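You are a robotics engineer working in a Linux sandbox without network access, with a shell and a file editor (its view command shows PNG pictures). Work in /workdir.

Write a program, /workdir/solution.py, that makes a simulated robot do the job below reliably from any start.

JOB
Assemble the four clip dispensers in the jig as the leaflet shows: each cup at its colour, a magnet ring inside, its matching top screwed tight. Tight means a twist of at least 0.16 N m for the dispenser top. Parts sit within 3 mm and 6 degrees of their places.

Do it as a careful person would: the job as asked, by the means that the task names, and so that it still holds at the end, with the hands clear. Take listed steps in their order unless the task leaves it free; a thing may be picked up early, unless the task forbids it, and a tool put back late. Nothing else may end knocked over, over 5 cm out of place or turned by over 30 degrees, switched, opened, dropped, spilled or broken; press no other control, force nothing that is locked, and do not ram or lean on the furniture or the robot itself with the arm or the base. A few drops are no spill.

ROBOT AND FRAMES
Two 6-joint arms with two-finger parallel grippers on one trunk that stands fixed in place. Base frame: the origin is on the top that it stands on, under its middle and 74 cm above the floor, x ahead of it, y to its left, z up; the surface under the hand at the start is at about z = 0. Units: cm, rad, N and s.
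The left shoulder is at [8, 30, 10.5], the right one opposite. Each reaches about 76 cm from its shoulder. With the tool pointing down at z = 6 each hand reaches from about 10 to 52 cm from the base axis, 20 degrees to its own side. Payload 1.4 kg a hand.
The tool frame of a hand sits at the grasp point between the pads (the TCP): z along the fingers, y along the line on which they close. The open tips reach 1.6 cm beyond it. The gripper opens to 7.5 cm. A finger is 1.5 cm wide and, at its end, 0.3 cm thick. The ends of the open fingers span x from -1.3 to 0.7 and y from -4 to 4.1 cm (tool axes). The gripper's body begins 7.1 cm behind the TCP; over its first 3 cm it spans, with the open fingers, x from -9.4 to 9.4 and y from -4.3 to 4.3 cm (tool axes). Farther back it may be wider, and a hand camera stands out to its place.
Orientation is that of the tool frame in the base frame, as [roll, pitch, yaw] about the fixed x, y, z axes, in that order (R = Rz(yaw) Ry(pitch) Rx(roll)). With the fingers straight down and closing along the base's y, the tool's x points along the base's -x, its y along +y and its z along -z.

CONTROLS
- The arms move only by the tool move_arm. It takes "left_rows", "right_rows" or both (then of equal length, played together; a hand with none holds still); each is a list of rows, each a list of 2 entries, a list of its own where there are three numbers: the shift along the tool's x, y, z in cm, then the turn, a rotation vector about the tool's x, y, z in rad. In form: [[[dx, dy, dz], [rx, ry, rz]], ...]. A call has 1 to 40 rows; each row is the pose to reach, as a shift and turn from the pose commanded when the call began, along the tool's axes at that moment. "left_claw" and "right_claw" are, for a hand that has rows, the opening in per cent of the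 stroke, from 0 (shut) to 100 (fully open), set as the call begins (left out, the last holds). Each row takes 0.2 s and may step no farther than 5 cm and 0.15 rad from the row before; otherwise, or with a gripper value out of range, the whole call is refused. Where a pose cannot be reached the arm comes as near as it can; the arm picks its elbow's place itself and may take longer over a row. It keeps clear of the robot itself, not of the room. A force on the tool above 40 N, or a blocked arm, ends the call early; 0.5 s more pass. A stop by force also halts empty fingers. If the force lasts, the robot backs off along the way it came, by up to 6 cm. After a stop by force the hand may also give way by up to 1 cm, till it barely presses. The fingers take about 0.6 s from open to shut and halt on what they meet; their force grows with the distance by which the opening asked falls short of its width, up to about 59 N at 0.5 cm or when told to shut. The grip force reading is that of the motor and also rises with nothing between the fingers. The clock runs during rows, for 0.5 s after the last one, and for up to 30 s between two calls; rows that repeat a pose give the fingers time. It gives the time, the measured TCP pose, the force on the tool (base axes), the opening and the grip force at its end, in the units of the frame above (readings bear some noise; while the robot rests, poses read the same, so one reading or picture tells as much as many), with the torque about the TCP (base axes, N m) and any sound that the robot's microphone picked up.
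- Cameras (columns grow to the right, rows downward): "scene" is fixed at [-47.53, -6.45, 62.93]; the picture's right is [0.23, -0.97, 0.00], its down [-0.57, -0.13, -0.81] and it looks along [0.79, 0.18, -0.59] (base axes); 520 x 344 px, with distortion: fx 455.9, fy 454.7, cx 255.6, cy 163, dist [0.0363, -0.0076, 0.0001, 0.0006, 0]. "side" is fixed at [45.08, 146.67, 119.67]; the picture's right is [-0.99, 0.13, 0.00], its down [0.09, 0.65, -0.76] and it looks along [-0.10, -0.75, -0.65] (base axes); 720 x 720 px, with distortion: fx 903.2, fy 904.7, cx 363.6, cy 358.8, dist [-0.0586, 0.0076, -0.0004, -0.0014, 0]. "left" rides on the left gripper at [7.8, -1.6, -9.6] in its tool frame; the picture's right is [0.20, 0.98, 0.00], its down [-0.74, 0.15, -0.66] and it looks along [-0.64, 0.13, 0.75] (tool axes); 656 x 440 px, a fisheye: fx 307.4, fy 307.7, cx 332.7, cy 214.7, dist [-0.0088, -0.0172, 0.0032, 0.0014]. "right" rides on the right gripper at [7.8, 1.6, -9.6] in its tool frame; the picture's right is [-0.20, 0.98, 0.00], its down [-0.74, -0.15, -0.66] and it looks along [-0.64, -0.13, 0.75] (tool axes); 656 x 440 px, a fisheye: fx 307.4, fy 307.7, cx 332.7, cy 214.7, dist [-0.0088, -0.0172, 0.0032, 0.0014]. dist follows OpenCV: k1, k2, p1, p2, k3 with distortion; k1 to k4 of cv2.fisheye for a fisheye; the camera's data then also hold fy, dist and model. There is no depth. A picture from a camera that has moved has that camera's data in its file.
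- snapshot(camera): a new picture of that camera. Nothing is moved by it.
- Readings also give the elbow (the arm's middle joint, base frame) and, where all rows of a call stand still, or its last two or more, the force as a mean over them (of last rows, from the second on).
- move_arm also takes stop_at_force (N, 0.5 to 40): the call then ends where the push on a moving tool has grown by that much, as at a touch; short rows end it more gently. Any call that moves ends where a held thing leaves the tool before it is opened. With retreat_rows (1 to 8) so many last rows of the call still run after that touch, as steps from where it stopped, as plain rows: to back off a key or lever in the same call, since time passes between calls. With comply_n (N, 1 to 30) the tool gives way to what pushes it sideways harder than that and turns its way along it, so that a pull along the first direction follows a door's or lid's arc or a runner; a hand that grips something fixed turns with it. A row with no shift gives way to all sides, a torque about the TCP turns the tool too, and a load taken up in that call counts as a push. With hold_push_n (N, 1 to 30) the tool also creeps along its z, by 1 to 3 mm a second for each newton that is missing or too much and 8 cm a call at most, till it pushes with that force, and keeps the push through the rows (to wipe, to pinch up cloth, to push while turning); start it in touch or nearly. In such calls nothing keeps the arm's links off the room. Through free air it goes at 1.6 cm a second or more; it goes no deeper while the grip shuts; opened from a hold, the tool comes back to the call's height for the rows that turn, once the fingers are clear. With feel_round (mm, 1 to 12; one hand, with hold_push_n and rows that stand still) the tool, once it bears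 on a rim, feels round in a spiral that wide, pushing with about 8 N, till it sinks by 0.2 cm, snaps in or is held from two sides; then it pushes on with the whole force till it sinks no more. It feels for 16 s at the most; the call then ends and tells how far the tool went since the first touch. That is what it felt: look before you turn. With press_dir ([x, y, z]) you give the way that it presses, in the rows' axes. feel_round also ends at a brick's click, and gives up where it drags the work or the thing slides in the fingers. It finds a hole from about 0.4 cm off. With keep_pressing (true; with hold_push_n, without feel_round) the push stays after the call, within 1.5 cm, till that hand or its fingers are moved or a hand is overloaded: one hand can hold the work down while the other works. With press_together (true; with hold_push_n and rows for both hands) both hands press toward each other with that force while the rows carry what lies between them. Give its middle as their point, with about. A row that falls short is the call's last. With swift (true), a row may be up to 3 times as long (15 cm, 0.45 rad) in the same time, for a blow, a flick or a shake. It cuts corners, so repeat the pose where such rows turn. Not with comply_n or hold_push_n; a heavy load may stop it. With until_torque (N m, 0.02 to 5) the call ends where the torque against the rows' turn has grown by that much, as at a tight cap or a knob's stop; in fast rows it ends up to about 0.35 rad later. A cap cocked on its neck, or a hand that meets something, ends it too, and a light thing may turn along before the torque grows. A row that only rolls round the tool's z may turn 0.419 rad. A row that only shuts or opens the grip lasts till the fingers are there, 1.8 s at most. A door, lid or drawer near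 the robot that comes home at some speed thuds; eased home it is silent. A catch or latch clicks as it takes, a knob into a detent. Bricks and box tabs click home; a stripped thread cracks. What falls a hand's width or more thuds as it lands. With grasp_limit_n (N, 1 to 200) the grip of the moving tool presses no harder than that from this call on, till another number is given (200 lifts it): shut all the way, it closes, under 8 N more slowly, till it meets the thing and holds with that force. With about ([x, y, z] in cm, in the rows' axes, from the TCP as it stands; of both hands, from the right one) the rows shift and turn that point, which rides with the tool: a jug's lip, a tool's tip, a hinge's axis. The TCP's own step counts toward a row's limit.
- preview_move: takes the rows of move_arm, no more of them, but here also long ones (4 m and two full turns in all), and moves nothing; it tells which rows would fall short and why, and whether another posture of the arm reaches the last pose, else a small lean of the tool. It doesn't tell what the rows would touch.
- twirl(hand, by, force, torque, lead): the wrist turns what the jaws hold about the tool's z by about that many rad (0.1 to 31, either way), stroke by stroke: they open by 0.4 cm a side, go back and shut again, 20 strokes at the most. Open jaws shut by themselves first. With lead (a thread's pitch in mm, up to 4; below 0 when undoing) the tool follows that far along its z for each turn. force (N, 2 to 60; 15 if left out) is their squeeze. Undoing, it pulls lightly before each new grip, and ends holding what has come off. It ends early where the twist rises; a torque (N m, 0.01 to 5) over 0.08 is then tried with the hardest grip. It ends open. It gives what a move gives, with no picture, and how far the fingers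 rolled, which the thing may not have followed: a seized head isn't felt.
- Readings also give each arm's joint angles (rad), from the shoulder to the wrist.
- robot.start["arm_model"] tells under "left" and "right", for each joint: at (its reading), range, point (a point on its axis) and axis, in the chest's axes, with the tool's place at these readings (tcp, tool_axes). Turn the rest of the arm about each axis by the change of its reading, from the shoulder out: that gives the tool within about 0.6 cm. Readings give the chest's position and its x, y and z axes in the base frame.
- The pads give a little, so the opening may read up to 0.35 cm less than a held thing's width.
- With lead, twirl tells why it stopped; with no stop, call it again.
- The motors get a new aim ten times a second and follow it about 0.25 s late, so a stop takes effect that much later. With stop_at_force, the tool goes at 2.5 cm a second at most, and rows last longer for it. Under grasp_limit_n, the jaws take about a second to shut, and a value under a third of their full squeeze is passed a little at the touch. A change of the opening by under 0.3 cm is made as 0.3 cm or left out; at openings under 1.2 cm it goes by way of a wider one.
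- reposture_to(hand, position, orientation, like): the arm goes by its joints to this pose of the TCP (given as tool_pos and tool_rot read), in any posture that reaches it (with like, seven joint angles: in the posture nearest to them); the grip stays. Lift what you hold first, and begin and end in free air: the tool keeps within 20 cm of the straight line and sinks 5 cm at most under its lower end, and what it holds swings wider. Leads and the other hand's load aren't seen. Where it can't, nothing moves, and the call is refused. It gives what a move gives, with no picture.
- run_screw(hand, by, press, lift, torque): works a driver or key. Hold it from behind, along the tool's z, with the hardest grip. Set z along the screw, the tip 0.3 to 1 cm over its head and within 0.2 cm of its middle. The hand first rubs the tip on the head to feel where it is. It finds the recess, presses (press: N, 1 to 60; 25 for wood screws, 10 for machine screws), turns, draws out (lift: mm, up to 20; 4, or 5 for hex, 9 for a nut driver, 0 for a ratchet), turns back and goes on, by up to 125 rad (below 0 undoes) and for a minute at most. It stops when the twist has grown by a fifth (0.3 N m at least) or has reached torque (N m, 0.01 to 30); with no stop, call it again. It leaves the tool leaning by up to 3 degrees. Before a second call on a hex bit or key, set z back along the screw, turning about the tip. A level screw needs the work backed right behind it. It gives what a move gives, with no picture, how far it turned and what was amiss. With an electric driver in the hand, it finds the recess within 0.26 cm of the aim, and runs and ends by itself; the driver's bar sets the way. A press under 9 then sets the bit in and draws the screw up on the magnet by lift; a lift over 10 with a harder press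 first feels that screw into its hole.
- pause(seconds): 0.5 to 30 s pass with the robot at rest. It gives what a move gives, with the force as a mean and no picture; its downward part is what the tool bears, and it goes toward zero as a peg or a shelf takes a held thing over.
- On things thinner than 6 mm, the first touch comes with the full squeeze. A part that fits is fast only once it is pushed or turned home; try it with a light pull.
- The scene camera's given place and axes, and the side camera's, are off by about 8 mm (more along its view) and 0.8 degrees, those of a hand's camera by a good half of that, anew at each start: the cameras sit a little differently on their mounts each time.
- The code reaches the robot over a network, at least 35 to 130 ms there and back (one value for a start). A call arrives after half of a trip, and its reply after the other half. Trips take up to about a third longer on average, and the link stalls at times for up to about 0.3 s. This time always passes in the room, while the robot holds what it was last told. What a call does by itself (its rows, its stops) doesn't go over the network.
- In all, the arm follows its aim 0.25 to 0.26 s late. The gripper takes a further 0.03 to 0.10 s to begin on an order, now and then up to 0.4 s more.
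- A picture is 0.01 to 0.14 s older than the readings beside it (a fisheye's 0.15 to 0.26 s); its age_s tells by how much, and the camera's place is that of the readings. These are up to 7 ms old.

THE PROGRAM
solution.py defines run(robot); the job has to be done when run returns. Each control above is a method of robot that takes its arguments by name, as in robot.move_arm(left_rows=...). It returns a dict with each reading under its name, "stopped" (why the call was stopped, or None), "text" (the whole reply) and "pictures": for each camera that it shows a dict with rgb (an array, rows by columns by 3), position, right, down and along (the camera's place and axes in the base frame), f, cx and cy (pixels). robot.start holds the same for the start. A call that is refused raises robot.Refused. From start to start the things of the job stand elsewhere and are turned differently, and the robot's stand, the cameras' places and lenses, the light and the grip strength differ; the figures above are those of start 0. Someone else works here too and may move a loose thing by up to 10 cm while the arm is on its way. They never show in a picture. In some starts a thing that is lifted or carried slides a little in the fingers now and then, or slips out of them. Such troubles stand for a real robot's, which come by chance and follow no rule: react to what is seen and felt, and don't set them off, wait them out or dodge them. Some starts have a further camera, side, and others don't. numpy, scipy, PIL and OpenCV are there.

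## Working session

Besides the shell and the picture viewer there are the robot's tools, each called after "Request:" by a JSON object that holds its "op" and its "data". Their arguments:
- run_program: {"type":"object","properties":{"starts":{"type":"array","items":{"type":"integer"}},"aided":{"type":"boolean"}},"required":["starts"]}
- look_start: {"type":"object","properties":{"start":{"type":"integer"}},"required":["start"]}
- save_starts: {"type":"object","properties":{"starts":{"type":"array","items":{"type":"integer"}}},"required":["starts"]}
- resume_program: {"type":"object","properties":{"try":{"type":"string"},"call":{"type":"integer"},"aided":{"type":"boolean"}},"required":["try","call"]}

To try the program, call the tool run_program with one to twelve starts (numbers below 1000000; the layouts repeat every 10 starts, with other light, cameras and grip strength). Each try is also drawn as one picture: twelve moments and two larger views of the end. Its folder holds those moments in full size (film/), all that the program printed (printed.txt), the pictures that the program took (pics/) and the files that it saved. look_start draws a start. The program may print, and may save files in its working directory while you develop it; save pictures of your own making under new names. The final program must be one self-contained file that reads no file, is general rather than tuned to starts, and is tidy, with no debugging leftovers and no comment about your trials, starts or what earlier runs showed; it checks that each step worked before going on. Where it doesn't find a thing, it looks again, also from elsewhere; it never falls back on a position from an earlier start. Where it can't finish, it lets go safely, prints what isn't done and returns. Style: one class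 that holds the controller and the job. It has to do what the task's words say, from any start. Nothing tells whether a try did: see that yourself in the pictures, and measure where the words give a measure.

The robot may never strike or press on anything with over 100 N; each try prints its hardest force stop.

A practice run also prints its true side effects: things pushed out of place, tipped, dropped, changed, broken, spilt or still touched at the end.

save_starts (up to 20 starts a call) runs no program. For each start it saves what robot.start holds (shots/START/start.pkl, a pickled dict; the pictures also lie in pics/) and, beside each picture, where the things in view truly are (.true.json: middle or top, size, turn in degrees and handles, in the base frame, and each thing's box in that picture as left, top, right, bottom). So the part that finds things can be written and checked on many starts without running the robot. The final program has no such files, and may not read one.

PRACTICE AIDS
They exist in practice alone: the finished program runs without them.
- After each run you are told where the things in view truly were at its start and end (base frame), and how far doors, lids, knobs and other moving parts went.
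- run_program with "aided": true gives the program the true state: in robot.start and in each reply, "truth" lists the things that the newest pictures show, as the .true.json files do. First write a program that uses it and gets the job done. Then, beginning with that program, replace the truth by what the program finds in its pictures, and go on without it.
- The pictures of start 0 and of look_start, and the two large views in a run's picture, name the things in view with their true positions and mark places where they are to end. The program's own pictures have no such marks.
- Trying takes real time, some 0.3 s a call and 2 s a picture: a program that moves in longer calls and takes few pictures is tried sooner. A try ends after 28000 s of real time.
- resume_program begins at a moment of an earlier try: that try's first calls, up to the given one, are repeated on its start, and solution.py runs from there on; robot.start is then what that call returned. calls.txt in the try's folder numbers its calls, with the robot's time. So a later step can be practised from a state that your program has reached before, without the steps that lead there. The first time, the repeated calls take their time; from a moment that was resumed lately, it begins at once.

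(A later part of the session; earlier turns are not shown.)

```bash
cd /workdir && cat src/b_ctrl.py
```

```text
class DispenserJob:
    """The controller of both arms, and the job."""

    def __init__(self, robot):
        self.robot = robot
        self.left, self.right = (self.new_hand(name) for name in ("left", "right"))
        self.jig = self.board = None
        self.order = COLOURS
        self.loose = []
        self.placed = {}
        self.done = set()
        self.tried = []
        self.missed_at = None
        self.trouble = "no step made progress"
        self.take_readings(robot.start)

    def new_hand(self, name):
        start = self.robot.start
        model, chest = start["arm_model"][name], frame_of(start["chest axes"], start["chest position"])
        axes = np.array(model["axis"])[JOINTS] @ chest[:3, :3].T
        hand = Record(name=name, axes=axes / norm(axes, axis=1, keepdims=True),
                      points=carried(chest, model["point"])[JOINTS],
                      tool=chest @ frame_of(model["tool_axes"], model["tcp"]),
                      reference=np.array(model["at"])[JOINTS], limits=np.array(model["range"])[JOINTS],
                      side=1 if name == "left" else -1, skew=np.eye(4), trusted=np.eye(4),
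                      held=None, ready=False)
        picture = start["pictures"][name]
        hand.mount = inv(hand.tool) @ frame_of([picture[key] for key in ("right", "down", "along")],
                                               picture["position"])
        return hand

    # ------------------------------------------------------------------------ motors

    def take_readings(self, reply):
        self.reply = reply
        for hand in (self.left, self.right):
            hand.angles = np.array(reply[hand.name + "_joint angles"])[JOINTS]
            hand.width = reply[hand.name + "_gripper_width"]

    def tool(self, hand):
        """Where the tool truly is, as far as the last picture tells."""
        return forward(hand, hand.angles, hand.skew)

    def anchor(self, hand):
        """Command the arm to where it stands, so that its command is known again."""
        hand.aim, hand.command = hand.angles.copy(), forward(hand, hand.angles)
        with suppress(self.robot.Refused):
            self.take_readings(self.robot.reposture_to(
                hand=hand.name, position=hand.command[:3, 3].tolist(),
                orientation=Rotation.from_matrix(hand.command[:3, :3]).as_euler("xyz").tolist(),
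                like=list(self.reply[hand.name + "_joint angles"])))

    def play(self, hand, aims, opening=None, **options):
        """Send the motors through these joint aims, a row each; False if until_torque ends it."""
        rows, last = [], hand.command
        aims = np.clip(aims, hand.limits[:, 0] + 0.005, hand.limits[:, 1] - 0.005)
        for aim in aims:
            goal = forward(hand, aim)
            step = difference(goal, last)
            count = int(max(norm(step[:3]) / 4.5, norm(step[3:]) / 0.135)) + 1
            rows += [nudged(last, step * (k + 1) / count) for k in range(count)]
            last = goal
        if opening is not None:
            options[hand.name + "_claw"] = float(np.clip(100 * opening / STROKE, 0, 100))
        for first in range(0, len(rows), 40):
            options[hand.name + "_rows"] = rows_to(rows[first:first + 40], hand.command)
            self.take_readings(self.robot.move_arm(**options))
            reason = self.reply["stopped"]
            if reason or "out of reach" in self.reply["text"]:
                trace('STOP', reason, '|', self.reply['text'][:250].replace('\n', ' '), self.reply[hand.name + '_ft_torque'], self.reply.get('sound'))  #D
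                self.anchor(hand)
                if "until_torque" in options and any(word in str(reason) for word in ("torque", "twist")):
                    return False
                raise Trouble(f"the {hand.name} arm was stopped: {reason or 'out of reach'}")
            hand.command = rows[first:first + 40][-1]
        hand.aim = aims[-1]
        return True

    def lead(self, hand, angles, way):
        """How far each aim has to run ahead for its joint to turn this way."""
        reach = norm(forward(hand, angles)[:2, 3] - hand.points[0, :2])
        back, ahead = LAG + reach * LAG_PER_REACH
        return np.where(way > 0, ahead, -back) * (way != 0)

    def aims_along(self, hand, path):
        """Aims that lead the joints along a path of readings, each ahead by its joint's friction."""
        aims, lead, turned = [], np.zeros(6), hand.angles
        for angles in path:
            moving = abs(angles - turned) > 0.001
            lead = np.where(moving, self.lead(hand, angles, angles - turned), lead)
            turned = np.where(moving, angles, turned)
            aims.append(angles + lead)
        return aims + [aims[-1]] * 2

    def follow(self, hand, path, relax=True, **options):
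        self.play(hand, self.aims_along(hand, path) + [path[-1]] * relax, **options)

    def grip(self, hand, opening, **options):
        self.play(hand, [hand.aim], opening, **options)

    def trim(self, hand, steps):
        """Turn some joints a little and leave the others stuck in their friction."""
        way = np.sign(steps)
        ahead = np.maximum(way * (hand.aim - hand.angles), way * self.lead(hand, hand.angles, way))
        start = np.where(way, hand.angles + way * ahead, hand.aim)
        self.play(hand, [start + steps * share for share in (0.3, 0.7, 1, 1)])

    # ------------------------------------------------------------------------ ways

    def solve(self, hand, goal, seed):
        """The joint readings at which the tool is truly at the goal, and how far out of range they are."""
        if seed is None:
            bearing = self.bearing(hand, goal)
            seed = (-hand.side * bearing, 0.5, 1.4, 1.1, 1.57, hand.side * wrapped(yaw_of(goal) - bearing))
        angles = inverse(hand, goal, seed, hand.skew)
        if angles is None or angles[2] < 0.45:
            return None, 0.12
        return angles, 0.025 + max(*(hand.limits[:, 0] - angles), *(angles - hand.limits[:, 1]))

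    def posture(self, hand, goal, seed=None):
        angles, excess = self.solve(hand, goal, seed)
        return None if excess > 0 else angles

    def leaning(self, hand, goal, seed=None):
        """As posture, but with the fingers swung outward as far as the wrist's range asks."""
        bearing, lean = self.bearing(hand, goal), 0
        for _ in range(12):
            turn = lean * np.array([0, 0, 0, np.sin(bearing), -np.cos(bearing), 0])
            angles, excess = self.solve(hand, nudged(goal, turn), seed)
            if excess <= 0:
                return angles if lean < 0.5 else None
            lean += 0.003 + 0.4 * excess
        return None

    def bearing(self, hand, frame):
        return np.arctan2(*(frame[:3, 3] - hand.points[0])[1::-1])

    def line(self, hand, angles, goal, pace=3.0):
        """Postures along the straight way from these angles to the goal, or None."""
        start, path = forward(hand, angles, hand.skew), []
        step = difference(goal, start)
        for share in eased(max(norm(step[:3]), 30 * norm(step[3:])), pace):
            angles = self.leaning(hand, nudged(start, step * share), angles)
            if angles is None:
                return None
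            path.append(angles)
        return path

    def swing(self, hand, start, end):
        """Postures from start to end with the joints turning evenly and the height kept even."""
        first, last = (forward(hand, angles, hand.skew) for angles in (start, end))
        path = []
        for share in eased(max(apart(first, last), 30 * abs(end - start).max()), 3.0):
            angles = start + share * (end - start)
            tool = forward(hand, angles, hand.skew)
            tool[2, 3] = first[2, 3] + share * (last[2, 3] - first[2, 3])
            level = self.leaning(hand, tool, angles)
            path.append(angles if level is None else level)
        return path

    def hull(self, hand, angles, width):
        """Balls that fill the arm, the hand and its load: centres and radii."""
        tool, links = chain(hand, angles, hand.skew)
        elbow, wrist, motor = (carried(links[k], hand.points[k]) for k in (2, 3, 4))
        fine = np.vstack(finger_points(width))
        fine = np.vstack([fine, (fine[::2] + fine[1::2]) / 2])
        if hand.held:
            fine = np.vstack([fine, carried(hand.held.pose, hand.held.outline.points[::4])])
        centres = np.vstack([carried(tool, np.vstack([fine, BODY[:, :3], hand.mount[:3, 3]])),
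                             motor, np.linspace(wrist, elbow, 5)])
        return centres, np.r_[np.zeros(len(fine)), BODY[:, 3], 2.2, 4.5, np.full(5, 3.5)]

    def clearance(self, hand, angles, width, ignore=None):
        """The least distance from this posture to the room and to the parts that are not at ignore."""
        points, radii = self.hull(hand, angles, width)
        gaps = [points[:, 2] + 1.0 * (radii == 0), trunk_distance(points) - 1]
        gaps += [part_distance(part, points) for part in self.parts()
                 if ignore is None or apart(part.pose, ignore) > 1]
        if self.jig:
            gaps.append(jig_distance(self.jig.pose, points))
        if self.board is not None:
            gaps.append(board_distance(self.board, points) - 0.5)
        return (np.min(gaps, axis=0) - radii).min()

    def barred(self, hand, tool):
        """Whether the robot would refuse this pose as too near to its own body."""
        angles = self.posture(hand, tool)
        points, radii = self.hull(hand, angles, STROKE)
        if (trunk_distance(points) - radii).min() > 4.5:
            return False
        read = forward(hand, angles)
        way = [tool_pose((24, 12 * hand.side, 16), np.clip(yaw_of(read), -1.3, 1.3), WORK_TILT),
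               backed(read, 5), raised(read, -0.7)]
        return "robot's body" in self.robot.preview_move(**{hand.name + "_rows": rows_to(way, hand.command)})["text"]

    def lifted(self, hand, angles, height):
        """The posture drawn back along the fingers toward this height, as far as the arm reaches."""
        tool = forward(hand, angles, hand.skew)
        for distance in np.arange((tool[2, 3] - height) / tool[2, 2], 0.5, -1.5):
            higher = self.leaning(hand, backed(tool, distance), angles)
            if higher is not None:
                return higher
        return angles

    def routes(self, hand, end):
        """Ways to a posture, the lowest and most direct first."""
        # An empty hand passes over any part that may have been moved; a load is carried low.
        lowest = 2.8 + hand.held.pose[2, 3] if hand.held else 8.3
        for height, radius in product(lowest + np.array([0, 2, 4, 6, 8, 11, 15]), (None, 27)):
            up, over = (self.lifted(hand, angles, height) for angles in (hand.angles, end))
            stations = [up, over]
            if radius:
                for angles in (up, over):
                    tool = forward(hand, angles, hand.skew)
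                    bearing = self.bearing(hand, tool)
                    tool[:2, 3] = hand.points[0, :2] + radius * np.array([np.cos(bearing), np.sin(bearing)])
                    tool[2, 3] = max(height, tool[2, 3])
                    stations.insert(-1, self.leaning(hand, tool, angles))
            if any(station is None for station in stations):
                continue
            legs = [self.swing(hand, *pair) for pair in zip(stations, stations[1:])]
            if up is not hand.angles:
                legs.insert(0, self.line(hand, hand.angles, forward(hand, up, hand.skew)))
            if over is not end:
                legs.append(self.line(hand, over, forward(hand, end, hand.skew)))
            if all(legs):
                yield sum(legs, [])

    def travel(self, hand, goal, opening=None):
        """Take the tool to the goal by a way that keeps clear of everything."""
        end = self.leaning(hand, goal)
        if end is None or self.clearance(hand, end, hand.width) < -0.5:
            raise Trouble(f"the {hand.name} arm does not reach")
        width = max(hand.width, opening or 0)
        best, least = None, 1.2
        for path in self.routes(hand, end):
            room = np.array([self.clearance(hand, angles, width) for angles in path])
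            places = np.array([forward(hand, angles, hand.skew)[:3, 3] for angles in path])
            wanted = np.minimum(*(room[k] - 0.2 + 0.25 * norm(places - places[k], axis=1) for k in (0, -1)))
            shortfall = (np.minimum(wanted, 2.0) - room).max()
            if shortfall < least:
                best, least = path, shortfall
            if shortfall <= 0:
                break
        if best is None:
            raise Trouble(f"the {hand.name} arm has no free way")
        trace('travel', hand.name, goal[:3, 3], len(best), 'short', least, 'zmax', max(forward(hand, a)[2, 3] for a in best))  #D
        self.follow(hand, best, opening=opening)

    def resting(self, hand):
        return not hand.held and norm(self.tool(hand)[:3, 3] - RESTS[hand.name][0]) < 4

    def park(self, hand):
        """Take an arm to its rest, where it is out of the other's way."""
        if not self.resting(hand):
            self.travel(hand, tool_pose(*RESTS[hand.name]), None if hand.held else STROKE)

    def make_way_for(self, hand):
        self.park(self.right if hand is self.left else self.left)

    def move(self, hand, goal, pace=2.0, **options):
        path = self.line(hand, hand.angles, goal, pace)
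        if path is None:
            raise Trouble(f"the {hand.name} arm does not reach")
        self.follow(hand, path, **options)

    # ------------------------------------------------------------------------ looking

    def parts(self):
        return self.loose + list(self.placed.values())

    def nearby(self, view):
        """The parts near the camera that no top hides."""
        camera = (view.tool @ view.mount)[:3, 3]
        parts = self.loose + [part for (kind, slot), part in self.placed.items()
                              if kind == "top" or ("top", slot) not in self.placed]
        return [part for part in parts if norm(part.pose[:3, 3] - camera) < 30]

    def snapshot(self, hand):
        picture = self.robot.snapshot(camera=hand.name)["pictures"][hand.name]
        return Record(picture=picture, angles=hand.angles.copy(), width=hand.width)

    def prepare(self, hand, view):
        view.masks, view.slopes = tints_of(view.picture["rgb"])
        view.hidden = hidden_mask(view.picture, hand.mount, view.width)
        view.mount, view.tool = hand.mount, forward(hand, view.angles, hand.skew)
        return view

    def adopt(self, hand, view, tool):
        """Take a fitted tool pose as the truth about this arm's readings."""
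        read, links = chain(hand, view.angles, np.eye(4))
        view.tool, hand.skew = tool, inv(links[5]) @ tool @ inv(read) @ links[5]

    def calibrate_mount(self, hand, views):
        """Shift the camera on the hand so that the fingertips appear where they are seen."""
        pictures = [self.robot.start["pictures"][hand.name]] + [view.picture for view in views]
        lines = sight_lines(pictures[0], hand.mount, find_fingertips(pictures))
        span = STROKE + 2 * FINGERTIP[1]
        depths = np.linalg.lstsq(np.c_[-lines[0], lines[1]], (0, span, 0), rcond=None)[0]
        position = np.array([FINGERTIP[0], 0, FINGERTIP[2]]) - depths @ lines / 2
        trace('mount', position)  #D
        if norm(position - hand.mount[:3, 3]) > 2.5:
            return False
        hand.mount[:3, 3] = position
        return True

    def locate_jig(self, hand, view):
        """Find the jig by its labels and, from it, how far off this arm's readings are."""
        labels = find_labels(view)
        if labels is None:
            return False
        order, pixels = zip(*labels)
        places = on_level(view.picture, view.tool @ view.mount, pixels, PLATE_TOP)
        along = places[0] - places[-1]
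        seen = upright(*places.mean(axis=0)[:2], 0, np.arctan2(along[1], along[0])) @ pose((0, -LABEL_Y, 0))
        jig = Record(outline=jig_outline(order), doubt=np.array([3, 3, 1e-3, 1e-4, 1e-4, 0.2]))
        doubt = np.array([0.1, 0.1, 0.5, 0.05, 0.05, 0.005])
        spots = [(x, LABEL_Y, PLATE_TOP) for x in POCKETS]

        def gaps(steps):
            frame, tool = nudged(seen, steps[6:] * jig.doubt), nudged(view.tool, steps[:6] * doubt)
            return np.r_[(project(view.picture, tool @ view.mount, carried(frame, spots)) - pixels).ravel(), steps]

        steps = least_squares(gaps, np.zeros(12)).x
        jig.pose = nudged(seen, steps[6:] * jig.doubt)
        rough = altered(view, tool=nudged(view.tool, steps[:6] * doubt))
        tool = fit_outlines(rough, [jig], doubt, (9, 6, 4, 2.5, 2.5))
        if jig.match < 0.55:
            return False
        self.order = order
        self.jig = altered(jig, pose=upright(*jig.pose[:2, 3], 0, yaw_of(jig.pose)), doubt=FIXED)
        self.adopt(hand, view, tool)
        hand.trusted = hand.skew
        return True

    def relocate(self, hand, view):
        """Find how far off an arm's readings are by trying many tilts against the known things."""
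        trials = []
        for turn in product((-0.12, -0.06, 0, 0.06, 0.12), (-0.12, -0.06, 0, 0.06, 0.12), [0]):
            rough = altered(view, tool=view.tool @ view.mount @ pose(turn=turn) @ inv(view.mount))
            bodies = [self.exposed(rough, body) for body in [self.jig] + self.nearby(view)]
            tool = fit_outlines(rough, bodies, LOST, (14, 9, 5, 3, 2.5), view.tool)
            trials.append((sum(body.hits for body in bodies), bodies[0], tool))
        _, jig, tool = max(trials, key=lambda trial: trial[0])
        trace('relocate', jig.hits, jig.match, difference(tool, view.tool) * DEG, sorted(t[0] for t in trials)[-8:])  #D
        if jig.hits < 60 or jig.match < 0.7:
            return False
        self.adopt(hand, view, tool)
        hand.trusted = hand.skew
        return True

    def square_up(self, hand, views):
        """Shift and turn the jig so that the hand's places, as seen from it, agree with the readings."""
        seen, read = (np.array([tool[:2, 3] @ (1, 1j) for tool in tools]) for tools in
                      ([view.tool for view in views], [forward(hand, view.angles) for view in views]))
        turn = np.angle(np.vdot(seen - seen.mean(), read - read.mean()))
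        shift = read.mean() - seen.mean() * np.exp(1j * turn)
        change = upright(shift.real, shift.imag, 0, turn)
        self.jig.pose = change @ self.jig.pose
        return change

    def exposed(self, view, body):
        """The body with those samples of its outline that neither the jig nor another part hides."""
        points = carried(body.pose, body.outline.points)
        lines = (view.tool @ view.mount)[:3, 3] - points
        lines /= norm(lines, axis=1, keepdims=True)
        probes = np.concatenate([points + lines * distance for distance in (0.6, 1, 1.5, 2.2, 3.2, 4.5, 6, 8)])
        gaps = [jig_distance(self.jig.pose, probes)]
        gaps += [part_distance(part, probes) for part in self.parts() if apart(part.pose, body.pose) > 1]
        return altered(body, outline=portion(body.outline, np.reshape(gaps, (-1, len(points))).min(axis=0) > 0.15))

    def register(self, hand, view):
        """Fit the camera to the jig and to the known parts together; they follow the fit.

        Only a good view of the jig changes what the next fit expects, so errors do not add up.
        """
        parts = self.nearby(view)
        jig, *trials = (self.exposed(view, body) for body in [self.jig] + parts)
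        expected = forward(hand, view.angles, hand.trusted)
        self.adopt(hand, view, fit_outlines(view, [jig] + trials, DRIFT, (14, 9, 5, 3, 2.5), expected))
        view.jig = jig
        if jig.hits > 80 and jig.match > 0.75:
            hand.trusted = hand.skew
        for part in self.parts():
            part.seen = False
        for part, trial in zip(parts, trials):
            part.seen = trial.match > 0.45 and trial.hits > 14
            part.stat = f"{trial.hits}/{trial.match:.2f}"  #D
            if trial.share > 0.3 and trial.visible > 20:
                part.trust = trial.match
            if trial.share > 0.3 and part.seen:
                part.pose = trial.pose

    def watch_load(self, hand, view):
        """Measure how the held part sits in the fingers, and mask it for the other fits."""
        load, trials = hand.held, []
        if not self.spans(hand, load):
            raise Trouble(f"the {load.kind} has left the fingers")
        for slide in np.arange(0, 3, 0.6):
            trials.append(altered(load, pose=pose(-slide * view.tool[2, :3] * (1, 0, 1)) @ load.pose, doubt=IN_HAND))
            fit_outlines(altered(view, tool=np.eye(4)), trials[-1:], FIXED, (16, 10, 6, 4, 2.5, 2.5))
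            if trials[-1].match > 0.65:
                break
        best = max(trials, key=lambda trial: trial.hits)
        trace('  load', best.hits, best.match, difference(best.pose, load.pose) * DEG, len(trials))  #D
        load.seen = best.match > 0.55
        if load.seen:
            # Distance is poorly seen, so it may change only as much as the part has moved in the picture.
            step, ray = (best.pose[:3, 3] - start[:3, 3] for start in (load.pose, hand.mount))
            ray /= norm(ray)
            limit = 1.5 * max(norm(np.cross(step, ray)) - 0.05, 0)
            load.pose = pose(ray * (np.clip(step @ ray, -limit, limit) - step @ ray)) @ best.pose
        view.hidden = covered(view.hidden, view.picture, view.mount, [carried(load.pose, load.outline.points)])

    def look(self, hand):
        view = self.prepare(hand, self.snapshot(hand))
        if hand.held:
            self.watch_load(hand, view)
        before = view.tool  #D
        self.register(hand, view)
        if view.jig.visible > 80 and view.jig.match < 0.7 and self.relocate(hand, view):
            self.register(hand, view)
        trace('  look', f'{view.jig.hits}/{view.jig.match:.2f}', " ".join([p.kind[0] + p.tint[0] + p.stat for p in self.parts() if p.seen][:3]), difference(view.tool, before) * DEG)  #D
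        if hand.held: trace('     held', hand.held.pose[:3, 3], vs_truth(self, view.tool @ hand.held.pose, hand.held.kind))  #D
        return view

    def in_sight(self, view, point):
        """Whether nothing known stands between the camera and a part around this point."""
        line = np.linspace(point, (view.tool @ view.mount)[:3, 3], 50)
        gaps = [board_distance(self.board, line) - 0.5, jig_distance(self.jig.pose, line)]
        return np.min(gaps + [part_distance(part, line) for part in self.parts()
                              if apart(part.pose, pose(point)) > 2.5]) > 0

    def detect(self, view, kind, tint):
        """All parts of this kind and tint that stand on the table in this view, the surest first."""
        camera = view.tool @ view.mount
        found = []
        for x, y in candidates(view, kind, tint, camera[:2, 3] + 12 * camera[:2, 2], 26):
            if jig_distance(self.jig.pose, [(x, y, 0)]) < 0 or not self.in_sight(view, (x, y, HEIGHT[kind])):
                continue
            trials = [new_part(kind, tint, upright(x, y, 0, yaw))
                      for yaw in (np.arange(4) * np.pi / 8 if kind == "cup" else [0])]
            for trial in trials:
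                fit_outlines(view, [trial], FIXED, (5, 3, 2.5))
            best = max(trials, key=lambda trial: trial.hits)
            if best.match > 0.55 and best.share > 0.5 and best.hits > 20:
                found.append(altered(best, trust=best.match, doubt=0.3 * best.doubt))
        found.sort(key=lambda part: -part.hits)
        return [part for index, part in enumerate(found)
                if all(apart(part.pose, other.pose) > 2.5 for other in found[:index])]

    def unplaced(self, kind, tint):
        """How many parts of this kind and tint have to lie on the table."""
        away = list(self.placed.values()) + [hand.held for hand in (self.left, self.right) if hand.held]
        return (4 if kind == "ring" else 1) - sum((part.kind, part.tint) == (kind, tint) for part in away)

    def lying(self, kind, tint):
        return [part for part in self.loose if (part.kind, part.tint) == (kind, tint)]

    def forget(self, part):
        self.loose = [other for other in self.loose if other is not part]

    def scan(self, view):
        """Search a view for loose parts. A part at a new place replaces the least trusted record."""
        for kind, tint in PARTS:
            count = self.unplaced(kind, tint)
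            for part in self.detect(view, kind, tint)[:count] if count else []:
                known = self.lying(kind, tint)
                same = [other for other in known if apart(other.pose, part.pose) < 2.5]
                if not same: trace('  new', kind, tint, part.pose[:2, 3], deg(yaw_of(part.pose)), part.hits, part.match, [(k.pose[:2, 3].round().tolist(), round(k.trust, 2)) for k in known if len(known) >= count])  #D
                if same or len(known) >= count:
                    old = min(same or known, key=lambda other: other.trust + other.seen)
                    if part.trust < old.trust - 0.1 and (old.seen or not same):
                        continue
                    self.forget(old)
                self.loose.append(part)

    def survey(self):
        """Look round with the left hand for the jig, the leaflet and the parts."""
        hand, views = self.left, []
        for index, lookout in enumerate(LOOKOUTS["left"]):
            if self.jig and index > 3:
                break
            self.travel(hand, tool_pose(*lookout), STROKE)
            views.append(self.snapshot(hand))
            if index > 0 and not self.jig and self.calibrate_mount(hand, views):
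                if any(self.locate_jig(hand, self.prepare(hand, view)) for view in views):
                    for view in views:
                        self.register(hand, self.prepare(hand, view))
                    self.board = find_board(views, self.jig.pose)[0]
        if not self.jig:
            raise Trouble("the jig is not to be seen")
        for view in views:
            self.register(hand, self.prepare(hand, view))
        change = self.square_up(hand, [view for view in views if view.jig.hits > 100])
        for view in sorted(views, key=lambda view: view.jig.hits):
            self.adopt(hand, view, change @ view.tool)
        self.board, score = find_board(views, self.jig.pose)
        trace('jig', self.jig.pose[:2, 3], deg(yaw_of(self.jig.pose)), [v.jig.hits for v in views], 'board', self.board[:2, 3], deg(yaw_of(self.board)), score)  #D
        for view in views:
            self.scan(view)
        hand.trusted, hand.ready = hand.skew, True

    def enlist_right(self):
        """Calibrate the right hand against the jig, and look at its side of the table."""
        hand, views = self.right, []
        self.make_way_for(hand)
        self.park(hand)
        for lookout in LOOKOUTS["right"]:
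            self.travel(hand, tool_pose(*lookout), STROKE)
            views.append(self.snapshot(hand))
            if len(views) > 2 and self.calibrate_mount(hand, views):
                hand.ready = self.relocate(hand, self.prepare(hand, views[-1]))
            if hand.ready:
                for view in reversed(views):
                    self.register(hand, self.prepare(hand, view))
                    self.scan(view)
                return

    def search(self, kind, tints):
        """Look round till a loose part of this kind is seen, first where one went missing."""
        places = [(hand, tool_pose(*lookout)) for hand in (self.left, self.right) if hand.ready
                  for lookout in LOOKOUTS[hand.name]]
        if self.missed_at is not None:
            hand = self.right if self.right.ready and self.missed_at[1, 3] < -8 else self.left
            places.sort(key=lambda place: apart(place[1] @ pose((-5, 0, 0)), self.missed_at))
            places[:0] = [(hand, tool_pose(carried(upright(*self.missed_at[:2, 3], 13, yaw), (-6, 0, 0)), yaw))
                          for yaw in self.bearing(hand, self.missed_at) + np.array([0, -0.9, 0.9])]
        for hand, place in places:
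            with suppress(Trouble):
                self.make_way_for(hand)
                self.travel(hand, place, STROKE)
                self.scan(self.look(hand))
            if any(self.lying(kind, tint) for tint in tints):
                return
        raise Trouble(f"a {kind} is nowhere to be seen")
```

```bash
cd /workdir && cat src/c_job.py
```

```text
    # ------------------------------------------------------------------------ fine motion

    def correction(self, hand, goal, joints, twist):
        """Turns of these joints alone that best take the tool to the goal, and the error left."""
        tool, jacobian = jacobian_of(hand, hand.angles, hand.skew)
        error, steps = difference(goal, tool), np.zeros(6)
        weights = np.array([1, 1, 1, 1, 1, twist])
        steps[joints] = np.linalg.lstsq(jacobian[:, joints] * weights[:, None], error * weights, rcond=None)[0]
        return steps, error - jacobian @ steps

    def hover(self, hand, goal, gap):
        """The pose from which the shoulder alone lowers the tool by gap into the goal."""
        angles = self.posture(hand, goal, hand.angles)
        if angles is None:
            raise Trouble(f"the {hand.name} arm does not reach")
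        angles[SHOULDER] += gap / jacobian_of(hand, angles, hand.skew)[1][2, SHOULDER]
        return forward(hand, angles, hand.skew)

    def line_up(self, hand, sight, gap, tolerance):
        """Come to hover gap over the pose that sight() measures, and trim with the wrist."""
        goal = sight()
        for attempt in range(10):
            steps, rest = self.correction(hand, goal, [SHOULDER] + WRIST, 3)
            miss = self.correction(hand, goal, [SHOULDER], 0)[1]
            height = self.tool(hand)[2, 3] - goal[2, 3]
            trace(' line_up', attempt, 'miss', miss * DEG, 'h', height, 'rest tilt', deg(norm(rest[3:5])), deg(steps))  #D
            if norm(rest[3:5]) > 0.035 or norm(miss[:2]) > 0.9 or not 0.3 * gap < height < gap + 0.5:
                self.move(hand, self.hover(hand, goal, gap), 1.0)
            elif norm(miss[:2]) > tolerance * (1 + attempt / 8) or abs(miss[5]) > 0.02:
                steps[SHOULDER] = 0
                self.trim(hand, np.where(abs(steps) > 0.0015, steps, 0))
            else:
                return goal
            goal = sight()
        raise Trouble(f"the {hand.name} hand does not line up")

    def sink(self, hand, height, relax=True):
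        """Lower the tool to this height by the shoulder alone."""
        tool, jacobian = jacobian_of(hand, hand.angles, hand.skew)
        step = np.eye(6)[SHOULDER] * (height - tool[2, 3]) / jacobian[2, SHOULDER]
        self.follow(hand, [hand.angles + share * step for share in eased(abs(height - tool[2, 3]), 0.4)], relax)

    # ------------------------------------------------------------------------ picking

    def grasp_pose(self, part, yaw, tilt):
        """The tool's pose for taking a part, at the yaw nearest to this one that its shape allows."""
        if part.kind == "cup":
            yaw += wrapped(yaw_of(part.pose) - yaw, np.pi / 2)
        x, z = PAD_POINT[part.kind]
        return tool_pose(carried(part.pose, GRIP_HEIGHT[part.kind] * UP), yaw, tilt) @ pose((-x, 0, -z))

    def room_at(self, hand, tool, width, ignore):
        """The clearance at a pose and on the way down to it; -inf where the arm does not reach."""
        room, angles = np.inf, None
        for distance in (0, 2, 5):
            angles = (self.leaning if distance > 2 else self.posture)(hand, backed(tool, distance), angles)
            if angles is None:
                return -np.inf
            room = min(room, self.clearance(hand, angles, width, ignore))
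        return room

    def grasps(self, hand, part, tilts):
        """Ways to take a part, each with a cost for its tilt and twist, a relay and like ones that failed."""
        bearing = self.bearing(hand, part.pose)
        twists = np.radians(np.arange(-105, 106, 15))
        if part.kind == "cup":
            twists = wrapped(yaw_of(part.pose) - bearing, np.pi / 2) + np.radians([-90, 0, 90])
        for twist, tilt in product(twists, tilts):
            tool = self.grasp_pose(part, bearing + twist, tilt)
            gaps = [difference(tool, other) for name, other in self.tried if name == hand.name]
            cost = (3 * abs(tilt - WORK_TILT) + 0.5 * abs(twist)
                    + RELAY_COST * (hand.name == "right" or tilt != WORK_TILT)
                    + sum(np.exp(-(norm(gap[:3]) / 3) ** 2 - (norm(gap[3:]) / 0.4) ** 2) for gap in gaps))
            yield Record(hand=hand, part=part, tool=tool, yaw=bearing + twist, tilt=tilt, cost=cost)

    def best_grasp(self, hands, parts, tilts):
        """The grasp that has the most room at the least cost, or None."""
        best = None
        for grasp in sorted((grasp for pair in product(hands, parts) for grasp in self.grasps(*pair, tilts)),
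                            key=lambda grasp: grasp.cost):
            if best and best.cost <= grasp.cost:
                break
            grasp.room = self.room_at(grasp.hand, grasp.tool, open_for(grasp.part), grasp.part.pose)
            grasp.cost += 4 * max(1.2 - grasp.room, 0)
            if grasp.room > 0.1 and not (best and best.cost <= grasp.cost):
                grasp.cost += 5 * self.barred(grasp.hand, grasp.tool)
                best = best if best and best.cost <= grasp.cost else grasp
        return best

    def close_on(self, hand, part, yaw, tilt):
        """With the open fingers around a part: line them up, lower them and shut them."""
        def sight():
            self.look(hand)
            if not part.seen:
                raise Trouble(f"the {part.kind} is not between the fingers")
            return self.grasp_pose(part, yaw, tilt)

        goal = self.line_up(hand, sight, 0.8, 0.3 if part.kind == "cup" else 0.17)
        for _ in range(3):
            self.sink(hand, goal[2, 3])
            goal = sight()
            trace(' at grasp', difference(goal, self.tool(hand)) * DEG)  #D
            if abs(self.tool(hand)[2, 3] - goal[2, 3]) < (0.4 if part.kind == "cup" else 0.2):
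                break
        self.shut(hand, part)

    def shut(self, hand, part):
        """Grip the part; returns its pose in the tool's frame."""
        self.grip(hand, 0, grasp_limit_n=GRIP_FORCE[part.kind])
        trace(' closed', hand.width, self.reply[hand.name + '_gripper_force'])  #D
        if not self.spans(hand, part):
            raise Trouble(f"the fingers missed the {part.kind}")

    def spans(self, hand, part):
        return abs(hand.width - 2 * RADIUS[part.kind] + 0.1) < 0.45

    def seat_in_hand(self, hand, part):
        """The pose in the tool's frame of a part that the fingers have just centred."""
        tool = self.tool(hand)
        seat = inv(tool) @ upright(*part.pose[:3, 3], yaw_of(tool))
        seat[1, 3] = 0
        return seat

    def take_up(self, hand, part):
        """Lift the gripped part a little and see how it sits."""
        self.forget(part)
        hand.held = new_part(part.kind, part.tint, self.seat_in_hand(hand, part))
        self.move(hand, backed(self.tool(hand), 1.6))
        self.look(hand)

    def pick(self, parts):
        """Take that one of these parts from the table which is easiest to take."""
        grasp = self.best_grasp([hand for hand in (self.left, self.right) if hand.ready], parts, RELAY_TILTS)
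        if grasp is None:
            self.missed_at = parts[0].pose
            self.forget(parts[0])
            raise Trouble(f"no {parts[0].kind} can be reached")
        hand, part, yaw, tilt = grasp.hand, grasp.part, grasp.yaw, grasp.tilt
        trace('PICK', hand.name, part.kind, part.tint, part.pose[:2, 3], 'yaw', deg(grasp.yaw), 'tilt', deg(grasp.tilt), 'room', grasp.room, 'cost', grasp.cost)  #D
        self.missed_at = part.pose
        self.tried.append((hand.name, grasp.tool))
        self.make_way_for(hand)
        self.travel(hand, backed(grasp.tool, 5), open_for(part))
        self.scan(self.look(hand))
        found = [other for other in self.lying(part.kind, part.tint) if other.seen and apart(other.pose, part.pose) < 2]
        if not found:
            self.forget(part)
            raise Trouble(f"the {part.kind} is no longer where it was")
        part = found[0]
        goal = self.grasp_pose(part, yaw, tilt)
        if self.room_at(hand, goal, open_for(part), part.pose) < min(grasp.room, 0.8) - 0.4:
            raise Trouble(f"something is in the way of the {part.kind}")
        self.move(hand, self.hover(hand, goal, 0.8))
        self.close_on(hand, part, yaw, tilt)
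        self.take_up(hand, part)
        self.tried.clear()

    def let_go(self, hand):
        """Open the fingers a little and draw them back; returns the part, at its pose."""
        part, tool = hand.held, self.tool(hand)
        self.grip(hand, open_for(part))
        part.pose, hand.held = tool @ part.pose, None
        self.move(hand, backed(self.tool(hand), 4.5))
        return part

    # ------------------------------------------------------------------------ setting down

    def free_spot(self, hand):
        """A near place on the table where the held part can be left for the working grasp."""
        part, here = hand.held, self.tool(hand) @ hand.held.pose
        places = carried(self.jig.pose, [(x, y, 0) for x in range(-32, 31, 2) for y in range(-8, 23, 2)])
        room = np.min([part_distance(other, places) for other in self.parts()]
                      + [jig_distance(self.jig.pose, places), board_distance(self.board, places),
                         trunk_distance(places) - 4], axis=0)
        handy = abs(norm(places[:, :2] - self.left.points[0, :2], axis=1) - 31) < 11
        order = np.argsort(norm(places - here[:3, 3], axis=1) + 6 * np.maximum(6.5 - room, 0))
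        best, least = None, np.inf
        for place, twist in product(places[order[((room > 3.5) & handy)[order]]],
                                    (0, wrapped(yaw_of(here) - self.bearing(hand, here)))):
            spot = upright(*place, self.bearing(hand, pose(place)) + twist)
            gap = self.room_at(hand, raised(spot, 0.5) @ inv(part.pose), open_for(part), None)
            if gap > 0 and 4 * (1 - gap) < least:
                grasp = self.best_grasp([altered(self.left, held=None)], [altered(part, pose=spot)], [WORK_TILT])
                if grasp and grasp.cost + 4 * max(1 - gap, 0) < least:
                    best, least = spot, grasp.cost + 4 * max(1 - gap, 0)
            if least < 0.8:
                break
        if best is None:
            raise Trouble(f"there is no free place for the {part.kind}")
        return best

    def set_down(self, hand):
        """Stand the held part on the table, where the left hand can take it as it should."""
        spot = self.free_spot(hand)
        trace('SET DOWN', spot[:2, 3], deg(yaw_of(spot)))  #D
        self.travel(hand, raised(spot, 1.5) @ inv(hand.held.pose))
        self.look(hand)
        self.move(hand, raised(spot, -0.25) @ inv(hand.held.pose), 0.5)
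        trace(' down', difference(self.tool(hand) @ hand.held.pose, spot) * DEG)  #D
        part = self.let_go(hand)
        self.loose.append(new_part(part.kind, part.tint, upright(*part.pose[:2, 3], 0, yaw_of(part.pose))))
        self.look(hand)

    def suits_jig(self, hand):
        """Whether the held part sits in the fingers as its assembly needs."""
        part = hand.held
        due = inv(self.grasp_pose(altered(part, pose=np.eye(4)), 0, WORK_TILT))
        middle = GRIP_HEIGHT[part.kind] * UP
        across, _, depth = carried(part.pose, middle) - carried(due, middle)
        tilt = np.arccos(np.clip(part.pose[:3, 2] @ due[:3, 2], -1, 1))
        if abs(across) > 0.3 or abs(depth) > 0.3 or tilt > 0.06: trace(' suits', across, depth, deg(tilt))  #D
        return (hand is self.left and part.seen and tilt < 0.1
                and abs(across) < 0.8 and abs(depth) < DEPTH_PLAY[part.kind])

    # ------------------------------------------------------------------------ assembling

    def pocket(self, slot):
        return self.jig.pose @ upright(POCKETS[slot], 0, POCKET_FLOOR, -np.pi / 2)

    def over_cup(self, slot, height, yaw):
        return upright(*self.placed["cup", slot].pose[:2, 3], POCKET_FLOOR + height, yaw)

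    def bring_over(self, hand, seat, height, twists):
        """Carry the held part over its seat, at the first twist that leaves the arm room; returns its yaw."""
        def cost(index):
            angles = self.posture(hand, seat @ upright(0, 0, height, twists[index]) @ inv(hand.held.pose))
            return np.inf if angles is None else index + 4 * max(1.5 - self.clearance(hand, angles, hand.width), 0)

        twist = twists[min(range(len(twists)), key=cost)]
        trace('OVER', hand.held.kind, hand.held.tint, deg(twist))  #D
        self.travel(hand, seat @ upright(0, 0, height, twist) @ inv(hand.held.pose))
        return yaw_of(seat) + twist

    def lower_into(self, hand, entry, depth, tolerance, relax=True):
        """Line the held part up with the pose that entry() gives, and lower it by depth."""
        def sight():
            if self.look(hand).jig.match < 0.6:
                raise Trouble("the jig is not seen clearly")
            if not self.suits_jig(hand):
                raise Trouble(f"the {hand.held.kind} has slid in the fingers")
            return raised(entry(), -0.1) @ inv(hand.held.pose)

        goal = self.line_up(hand, sight, 0.65, tolerance)
        self.sink(hand, goal[2, 3] - depth, relax)

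    def load_height(self, hand):
        """How high above the pockets' floors the held part's underside is seen."""
        self.look(hand)
        trace(' load at', (self.tool(hand) @ hand.held.pose)[:3, 3], deg(lean_of(self.tool(hand) @ hand.held.pose)), self.reply[hand.name + '_wrist_force'])  #D
        return (self.tool(hand) @ hand.held.pose)[2, 3] - POCKET_FLOOR

    def insert_cup(self, hand):
        slot, depth = self.order.index(hand.held.tint), POCKET_RIM - POCKET_FLOOR
        yaw = self.bring_over(hand, self.pocket(slot), depth + 2, np.radians([0, 90, -90]))
        seat = upright(*self.pocket(slot)[:3, 3], yaw)
        self.lower_into(hand, lambda: raised(seat, depth), depth + 0.1, 0.08)
        hand.held.outline = neck_outline(hand.held.tint)
        if self.load_height(hand) > 0.55:
            raise Trouble("the cup rests on the pocket's rim")
        cup = self.placed["cup", slot] = altered(self.let_go(hand), pose=seat, doubt=IN_POCKET)
        self.look(hand)
        trace(' placed', cup.seen, cup.stat, difference(cup.pose, seat) * DEG)  #D
        if not cup.seen or apart(cup.pose, seat) > 0.3:
            del self.placed["cup", slot]
            raise Trouble("the cup does not stand in its pocket")
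        self.done.add(("cup", slot))

    def insert_ring(self, hand, slot):
        mouth = self.over_cup(slot, MOUTH, yaw_of(self.pocket(slot)))
        yaw = self.bring_over(hand, mouth, 2.2, np.radians([0, -25, 25, -50, 50]))
        self.lower_into(hand, lambda: self.over_cup(slot, MOUTH, yaw), MOUTH - RING_SEAT + 0.15, 0.07)
        if self.load_height(hand) > MOUTH - 0.05:
            raise Trouble("the ring rests on the cup's rim")
        self.let_go(hand)
        self.placed["ring", slot] = altered(new_part("ring", "black", self.over_cup(slot, RING_SEAT, 0)),
                                            outline=eye_outline(30), doubt=ON_CUP)
        self.check_ring(hand, slot)

    def check_ring(self, hand, slot):
        """See that the ring lies level in the cup's mouth."""
        cup, ring = self.placed["cup", slot], self.placed["ring", slot]
        cup.outline = band_outline(cup.tint)
        view = self.look(hand)
        trial = altered(ring, pose=self.over_cup(slot, RING_SEAT, 0), doubt=ON_CUP + (0, 0, 0, 0.2, 0.2, 0))
        fit_outlines(view, [trial], FIXED, (8, 5, 3, 2.5))
        trace(' ring', trial.hits, trial.match, difference(trial.pose, self.over_cup(slot, RING_SEAT, 0)) * DEG)  #D
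        if trial.match < 0.5:
            del self.placed["ring", slot]
            cup.outline = neck_outline(cup.tint)
            raise Trouble("the ring is not in the cup")
        if lean_of(trial.pose) > 0.05:
            ring.pose = upright(*trial.pose[:2, 3], POCKET_FLOOR + MOUTH - 0.25)
            raise Trouble("the ring lies askew")
        self.done.add(("ring", slot))

    def reach_for(self, hand, part, yaw):
        """Bring the open fingers around a part that lies on a cup, and shut them."""
        self.travel(hand, backed(self.grasp_pose(part, yaw, WORK_TILT), 4), open_for(part))
        self.look(hand)
        self.move(hand, self.hover(hand, self.grasp_pose(part, yaw, WORK_TILT), 0.8))
        self.close_on(hand, part, yaw, WORK_TILT)

    def lift_ring(self, hand, slot):
        """Take a ring that lies askew from its cup again."""
        cup = self.placed["cup", slot]
        self.reach_for(hand, self.placed["ring", slot], yaw_of(self.pocket(slot)))
        cup.outline = neck_outline(cup.tint)
        self.take_up(hand, self.placed.pop(("ring", slot)))

    # ------------------------------------------------------------------------ screwing

    def seat_top(self, hand):
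        slot = self.order.index(hand.held.tint)
        mouth = self.over_cup(slot, MOUTH, yaw_of(self.pocket(slot)))
        yaw = self.bring_over(hand, mouth, 2.6, np.radians([35, 15, -5, -25, -45]))
        self.lower_into(hand, lambda: self.over_cup(slot, MOUTH + 0.3, yaw), 1.5, 0.07, relax=False)
        if self.load_height(hand) > TOP_LOOSE + 0.3:
            raise Trouble("the top rests on the cup's rim")
        seat, hand.held = hand.held.pose, None
        self.placed["top", slot] = altered(new_part("top", self.order[slot], self.over_cup(slot, TOP_LOOSE, yaw)),
                                           doubt=ON_CUP, turned=0.0)
        self.screw(hand, slot, seat)

    def orbit(self, hand, start, centre, way, brisk=np.inf):
        """Postures that turn the tool from start about the vertical through centre, and their whole turn.

        They go as far as there is room, and slowly beyond the turn brisk.
        """
        def posture(turn, seed):
            return self.leaning(hand, pose(centre[:3, 3], turn * UP) @ pose(-centre[:3, 3]) @ start, seed)

        angles, span = hand.angles, 0.0
        while span < 4:
            angles = posture(way * (span + 0.06), angles)
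            if angles is None or way * angles[5] > ROLL_RANGE or self.clearance(hand, angles, hand.width, centre) < 1:
                break
            span += 0.06
        path, brisk = [hand.angles], np.clip(brisk, 0, span)
        for turn in np.r_[brisk * eased(brisk, 0.11), np.arange(brisk, span, 0.035)]:
            path.append(posture(way * turn, path[-1]))
        return path[1:], span

    def twist(self, hand):
        """The torque with which the gripped top resists being screwed on."""
        return self.reply[hand.name + "_ft_torque"][2]

    def stroke(self, hand, slot, seat):
        """Turn the gripped top on as far as the wrist goes; True if it has met resistance."""
        top = self.placed["top", slot]
        pressed = self.over_cup(slot, top.pose[2, 3] - POCKET_FLOOR - PRESS, yaw_of(self.tool(hand) @ seat))
        aims = self.aims_along(hand, self.orbit(hand, pressed @ inv(seat), pressed, -1, BRISK_TURN - top.turned)[0])
        for first in range(0, len(aims), 10):
            # The torque stop watches the turn of a call's first row, so that row is a plain roll.
            free = self.play(hand, [hand.aim - 0.015 * ROLL] + aims[first:first + 10], until_torque=SEAT_TORQUE)
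            trace('  wind', deg(hand.angles[5]), free, 'T', self.reply['left_ft_torque'], -self.tool(hand)[:3, 2] @ self.reply['left_ft_torque'], self.reply['left_wrist_force'], hand.width)  #D
            if not free or self.twist(hand) > 2 * SEAT_TORQUE:
                return True
        return False

    def tighten(self, hand, slot, seat):
        """Wind the command on beyond the seated top; True once the twist is well above what is asked."""
        here = self.tool(hand) @ seat
        for turn in np.arange(0.07, 0.45, 0.025):
            goal = self.over_cup(slot, here[2, 3] - POCKET_FLOOR - PRESS / 2, yaw_of(here) - turn)
            angles = self.leaning(hand, goal @ inv(seat), hand.angles)
            if angles is None or -angles[5] > ROLL_RANGE + 0.2 or (turn > 0.15 and self.twist(hand) < 0.1):
                break
            self.play(hand, [(hand.aim + angles) / 2, angles, angles])
            trace(' tighten', deg(turn), deg(wrapped(yaw_of(here) - yaw_of(self.tool(hand) @ seat))), self.reply['left_ft_torque'], -self.tool(hand)[:3, 2] @ self.reply['left_ft_torque'], self.reply.get('sound'))  #D
            if self.twist(hand) > TIGHT_TORQUE:
                return True
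        return False

    def regrip(self, hand, slot):
        """Turn the open fingers back around the top and grip it anew; returns its pose in the tool's frame."""
        top = self.placed["top", slot]
        top.pose = self.over_cup(slot, top.pose[2, 3] - POCKET_FLOOR, 0)
        start = self.grasp_pose(top, yaw_of(self.tool(hand)), WORK_TILT)
        path, span = self.orbit(hand, start, top.pose, 1)
        self.follow(hand, path)
        yaw = yaw_of(start) + span
        for attempt in range(4):
            self.look(hand)
            if not top.seen:
                raise Trouble("the top is not between the fingers")
            goal = self.grasp_pose(top, yaw, WORK_TILT)
            error = difference(goal, self.tool(hand))
            trace(' regrip', top.stat, top.pose[:3, 3] - self.over_cup(slot, 0, 0)[:3, 3], error * DEG, vs_truth(self, top.pose, 'top'))  #D
            if abs(error[2]) > 0.35 or norm(error[3:5]) > 0.05:
                self.move(hand, goal, 1.0)
            elif norm(error[:2]) > 0.25:
                self.trim(hand, self.correction(hand, goal, WRIST, 3)[0])
            else:
                break
        self.shut(hand, top)
        return self.seat_in_hand(hand, top)

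    def screw(self, hand, slot, seat):
        """Screw the gripped top down stroke by stroke, tighten it and leave it."""
        top, tight = self.placed["top", slot], False
        for _ in range(8):
            yaw = yaw_of(self.tool(hand))
            tight = self.stroke(hand, slot, seat) and self.tighten(hand, slot, seat)
            top.turned += (yaw - yaw_of(self.tool(hand)) + 1) % (2 * np.pi) - 1
            top.pose[2, 3] = POCKET_FLOOR + max(TOP_LOOSE - 0.064 * top.turned, TOP_TIGHT)
            trace(' stroke turned', deg(top.turned), tight, hand.width, vs_truth(self, top.pose, 'top'))  #D
            self.play(hand, [hand.angles] * 2)
            self.grip(hand, open_for(top))
            if tight or top.turned > MOST_TURN:
                break
            seat = self.regrip(hand, slot)
        self.move(hand, backed(self.tool(hand), 4))
        self.look(hand)
        trace(' top', tight, deg(top.turned), top.seen, top.stat, top.pose[:3, 3] - self.over_cup(slot, 0, 0)[:3, 3], vs_truth(self, top.pose, 'top'))  #D
        if not tight or top.turned < LEAST_TURN:
            raise Trouble("the top does not screw down")
        self.done.add(("top", slot))

    def resume_top(self, hand, slot):
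        """Grip a top that is on its cup but not yet tight, and go on screwing."""
        top = self.placed["top", slot]
        self.reach_for(hand, top, yaw_of(self.pocket(slot)) + 0.5)
        self.screw(hand, slot, self.seat_in_hand(hand, top))

    # ------------------------------------------------------------------------ the job

    def open_steps(self):
        """What is left to do as (kind, slot), in the leaflet's order."""
        return [step for step in product(("cup", "ring", "top"), range(4)) if step not in self.done]

    def advance(self):
        """Take the one next action that the state of the work calls for."""
        hand, kind = self.left, self.open_steps()[0][0]
        slots = [slot for other, slot in self.open_steps() if other == kind]
        begun = [slot for slot in slots if (kind, slot) in self.placed]
        tints = ["black"] + [self.order[slot] for slot in slots]
        parts = [part for part in self.loose if part.kind == kind and part.tint in tints]
        if self.right.held:
            self.set_down(self.right)
        elif hand.held and not (hand.held.kind == kind and self.suits_jig(hand)):
            self.set_down(hand)
        elif hand.held and kind == "cup":
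            self.insert_cup(hand)
        elif hand.held and kind == "ring":
            self.insert_ring(hand, slots[0])
        elif hand.held:
            self.seat_top(hand)
        elif begun:
            self.make_way_for(hand)
            (self.lift_ring if kind == "ring" else self.resume_top)(hand, begun[0])
        elif parts:
            self.pick(parts)
        else:
            self.search(kind, tints)

    def recover(self, hand):
        """After a trouble, find out whether the load is still there and draw back from the work."""
        self.anchor(hand)
        if hand.held and not self.spans(hand, hand.held):
            self.missed_at, hand.held = self.tool(hand), None
        if hand.held:
            hand.held.outline = part_outline(hand.held.kind, hand.held.tint)
            away = raised(self.tool(hand), 2)
        else:
            self.grip(hand, max(hand.width, 6.4))
            away = backed(self.tool(hand), 4)
        if self.tool(hand)[2, 3] < 6 or self.clearance(hand, hand.angles, hand.width) < 1.5:
            self.move(hand, away)
            self.anchor(hand)
        self.scan(self.look(hand))

    def attempt(self, action):
        """Run an action; if it fails, bring each arm that is at work into a known state."""
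        try:
            action()
        except (Trouble, self.robot.Refused) as trouble:
            trace('TROUBLE', trouble)  #D
            self.trouble = str(trouble)
            for hand in (self.right, self.left):
                if hand.ready and not self.resting(hand):
                    with suppress(Trouble, self.robot.Refused):
                        self.recover(hand)

    def work(self):
        patience = PATIENCE
        while self.open_steps() and patience:
            mark(self)  #D
            count = len(self.done)
            self.attempt(self.advance)
            patience = PATIENCE if len(self.done) > count else patience - 1

    def leave(self):
        """Put down whatever is still held and take both hands clear."""
        for hand in (self.right, self.left):
            for _ in range(3):
                if hand.held:
                    self.attempt(lambda: self.set_down(hand))
            self.attempt(lambda: self.park(hand))

    def run(self):
        for hand in (self.left, self.right):
            self.anchor(hand)
        self.attempt(self.survey)
        if self.left.ready:
            self.attempt(self.enlist_right)
            self.work()
        self.leave()
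        trace('END', self.open_steps())  #D
        if self.open_steps():
            print(f"Stopped because {self.trouble}. Not done:",
                  ", ".join(f"the {self.order[slot]} dispenser's {kind}" for kind, slot in self.open_steps()))
        else:
            print("All four dispensers are assembled.")
```

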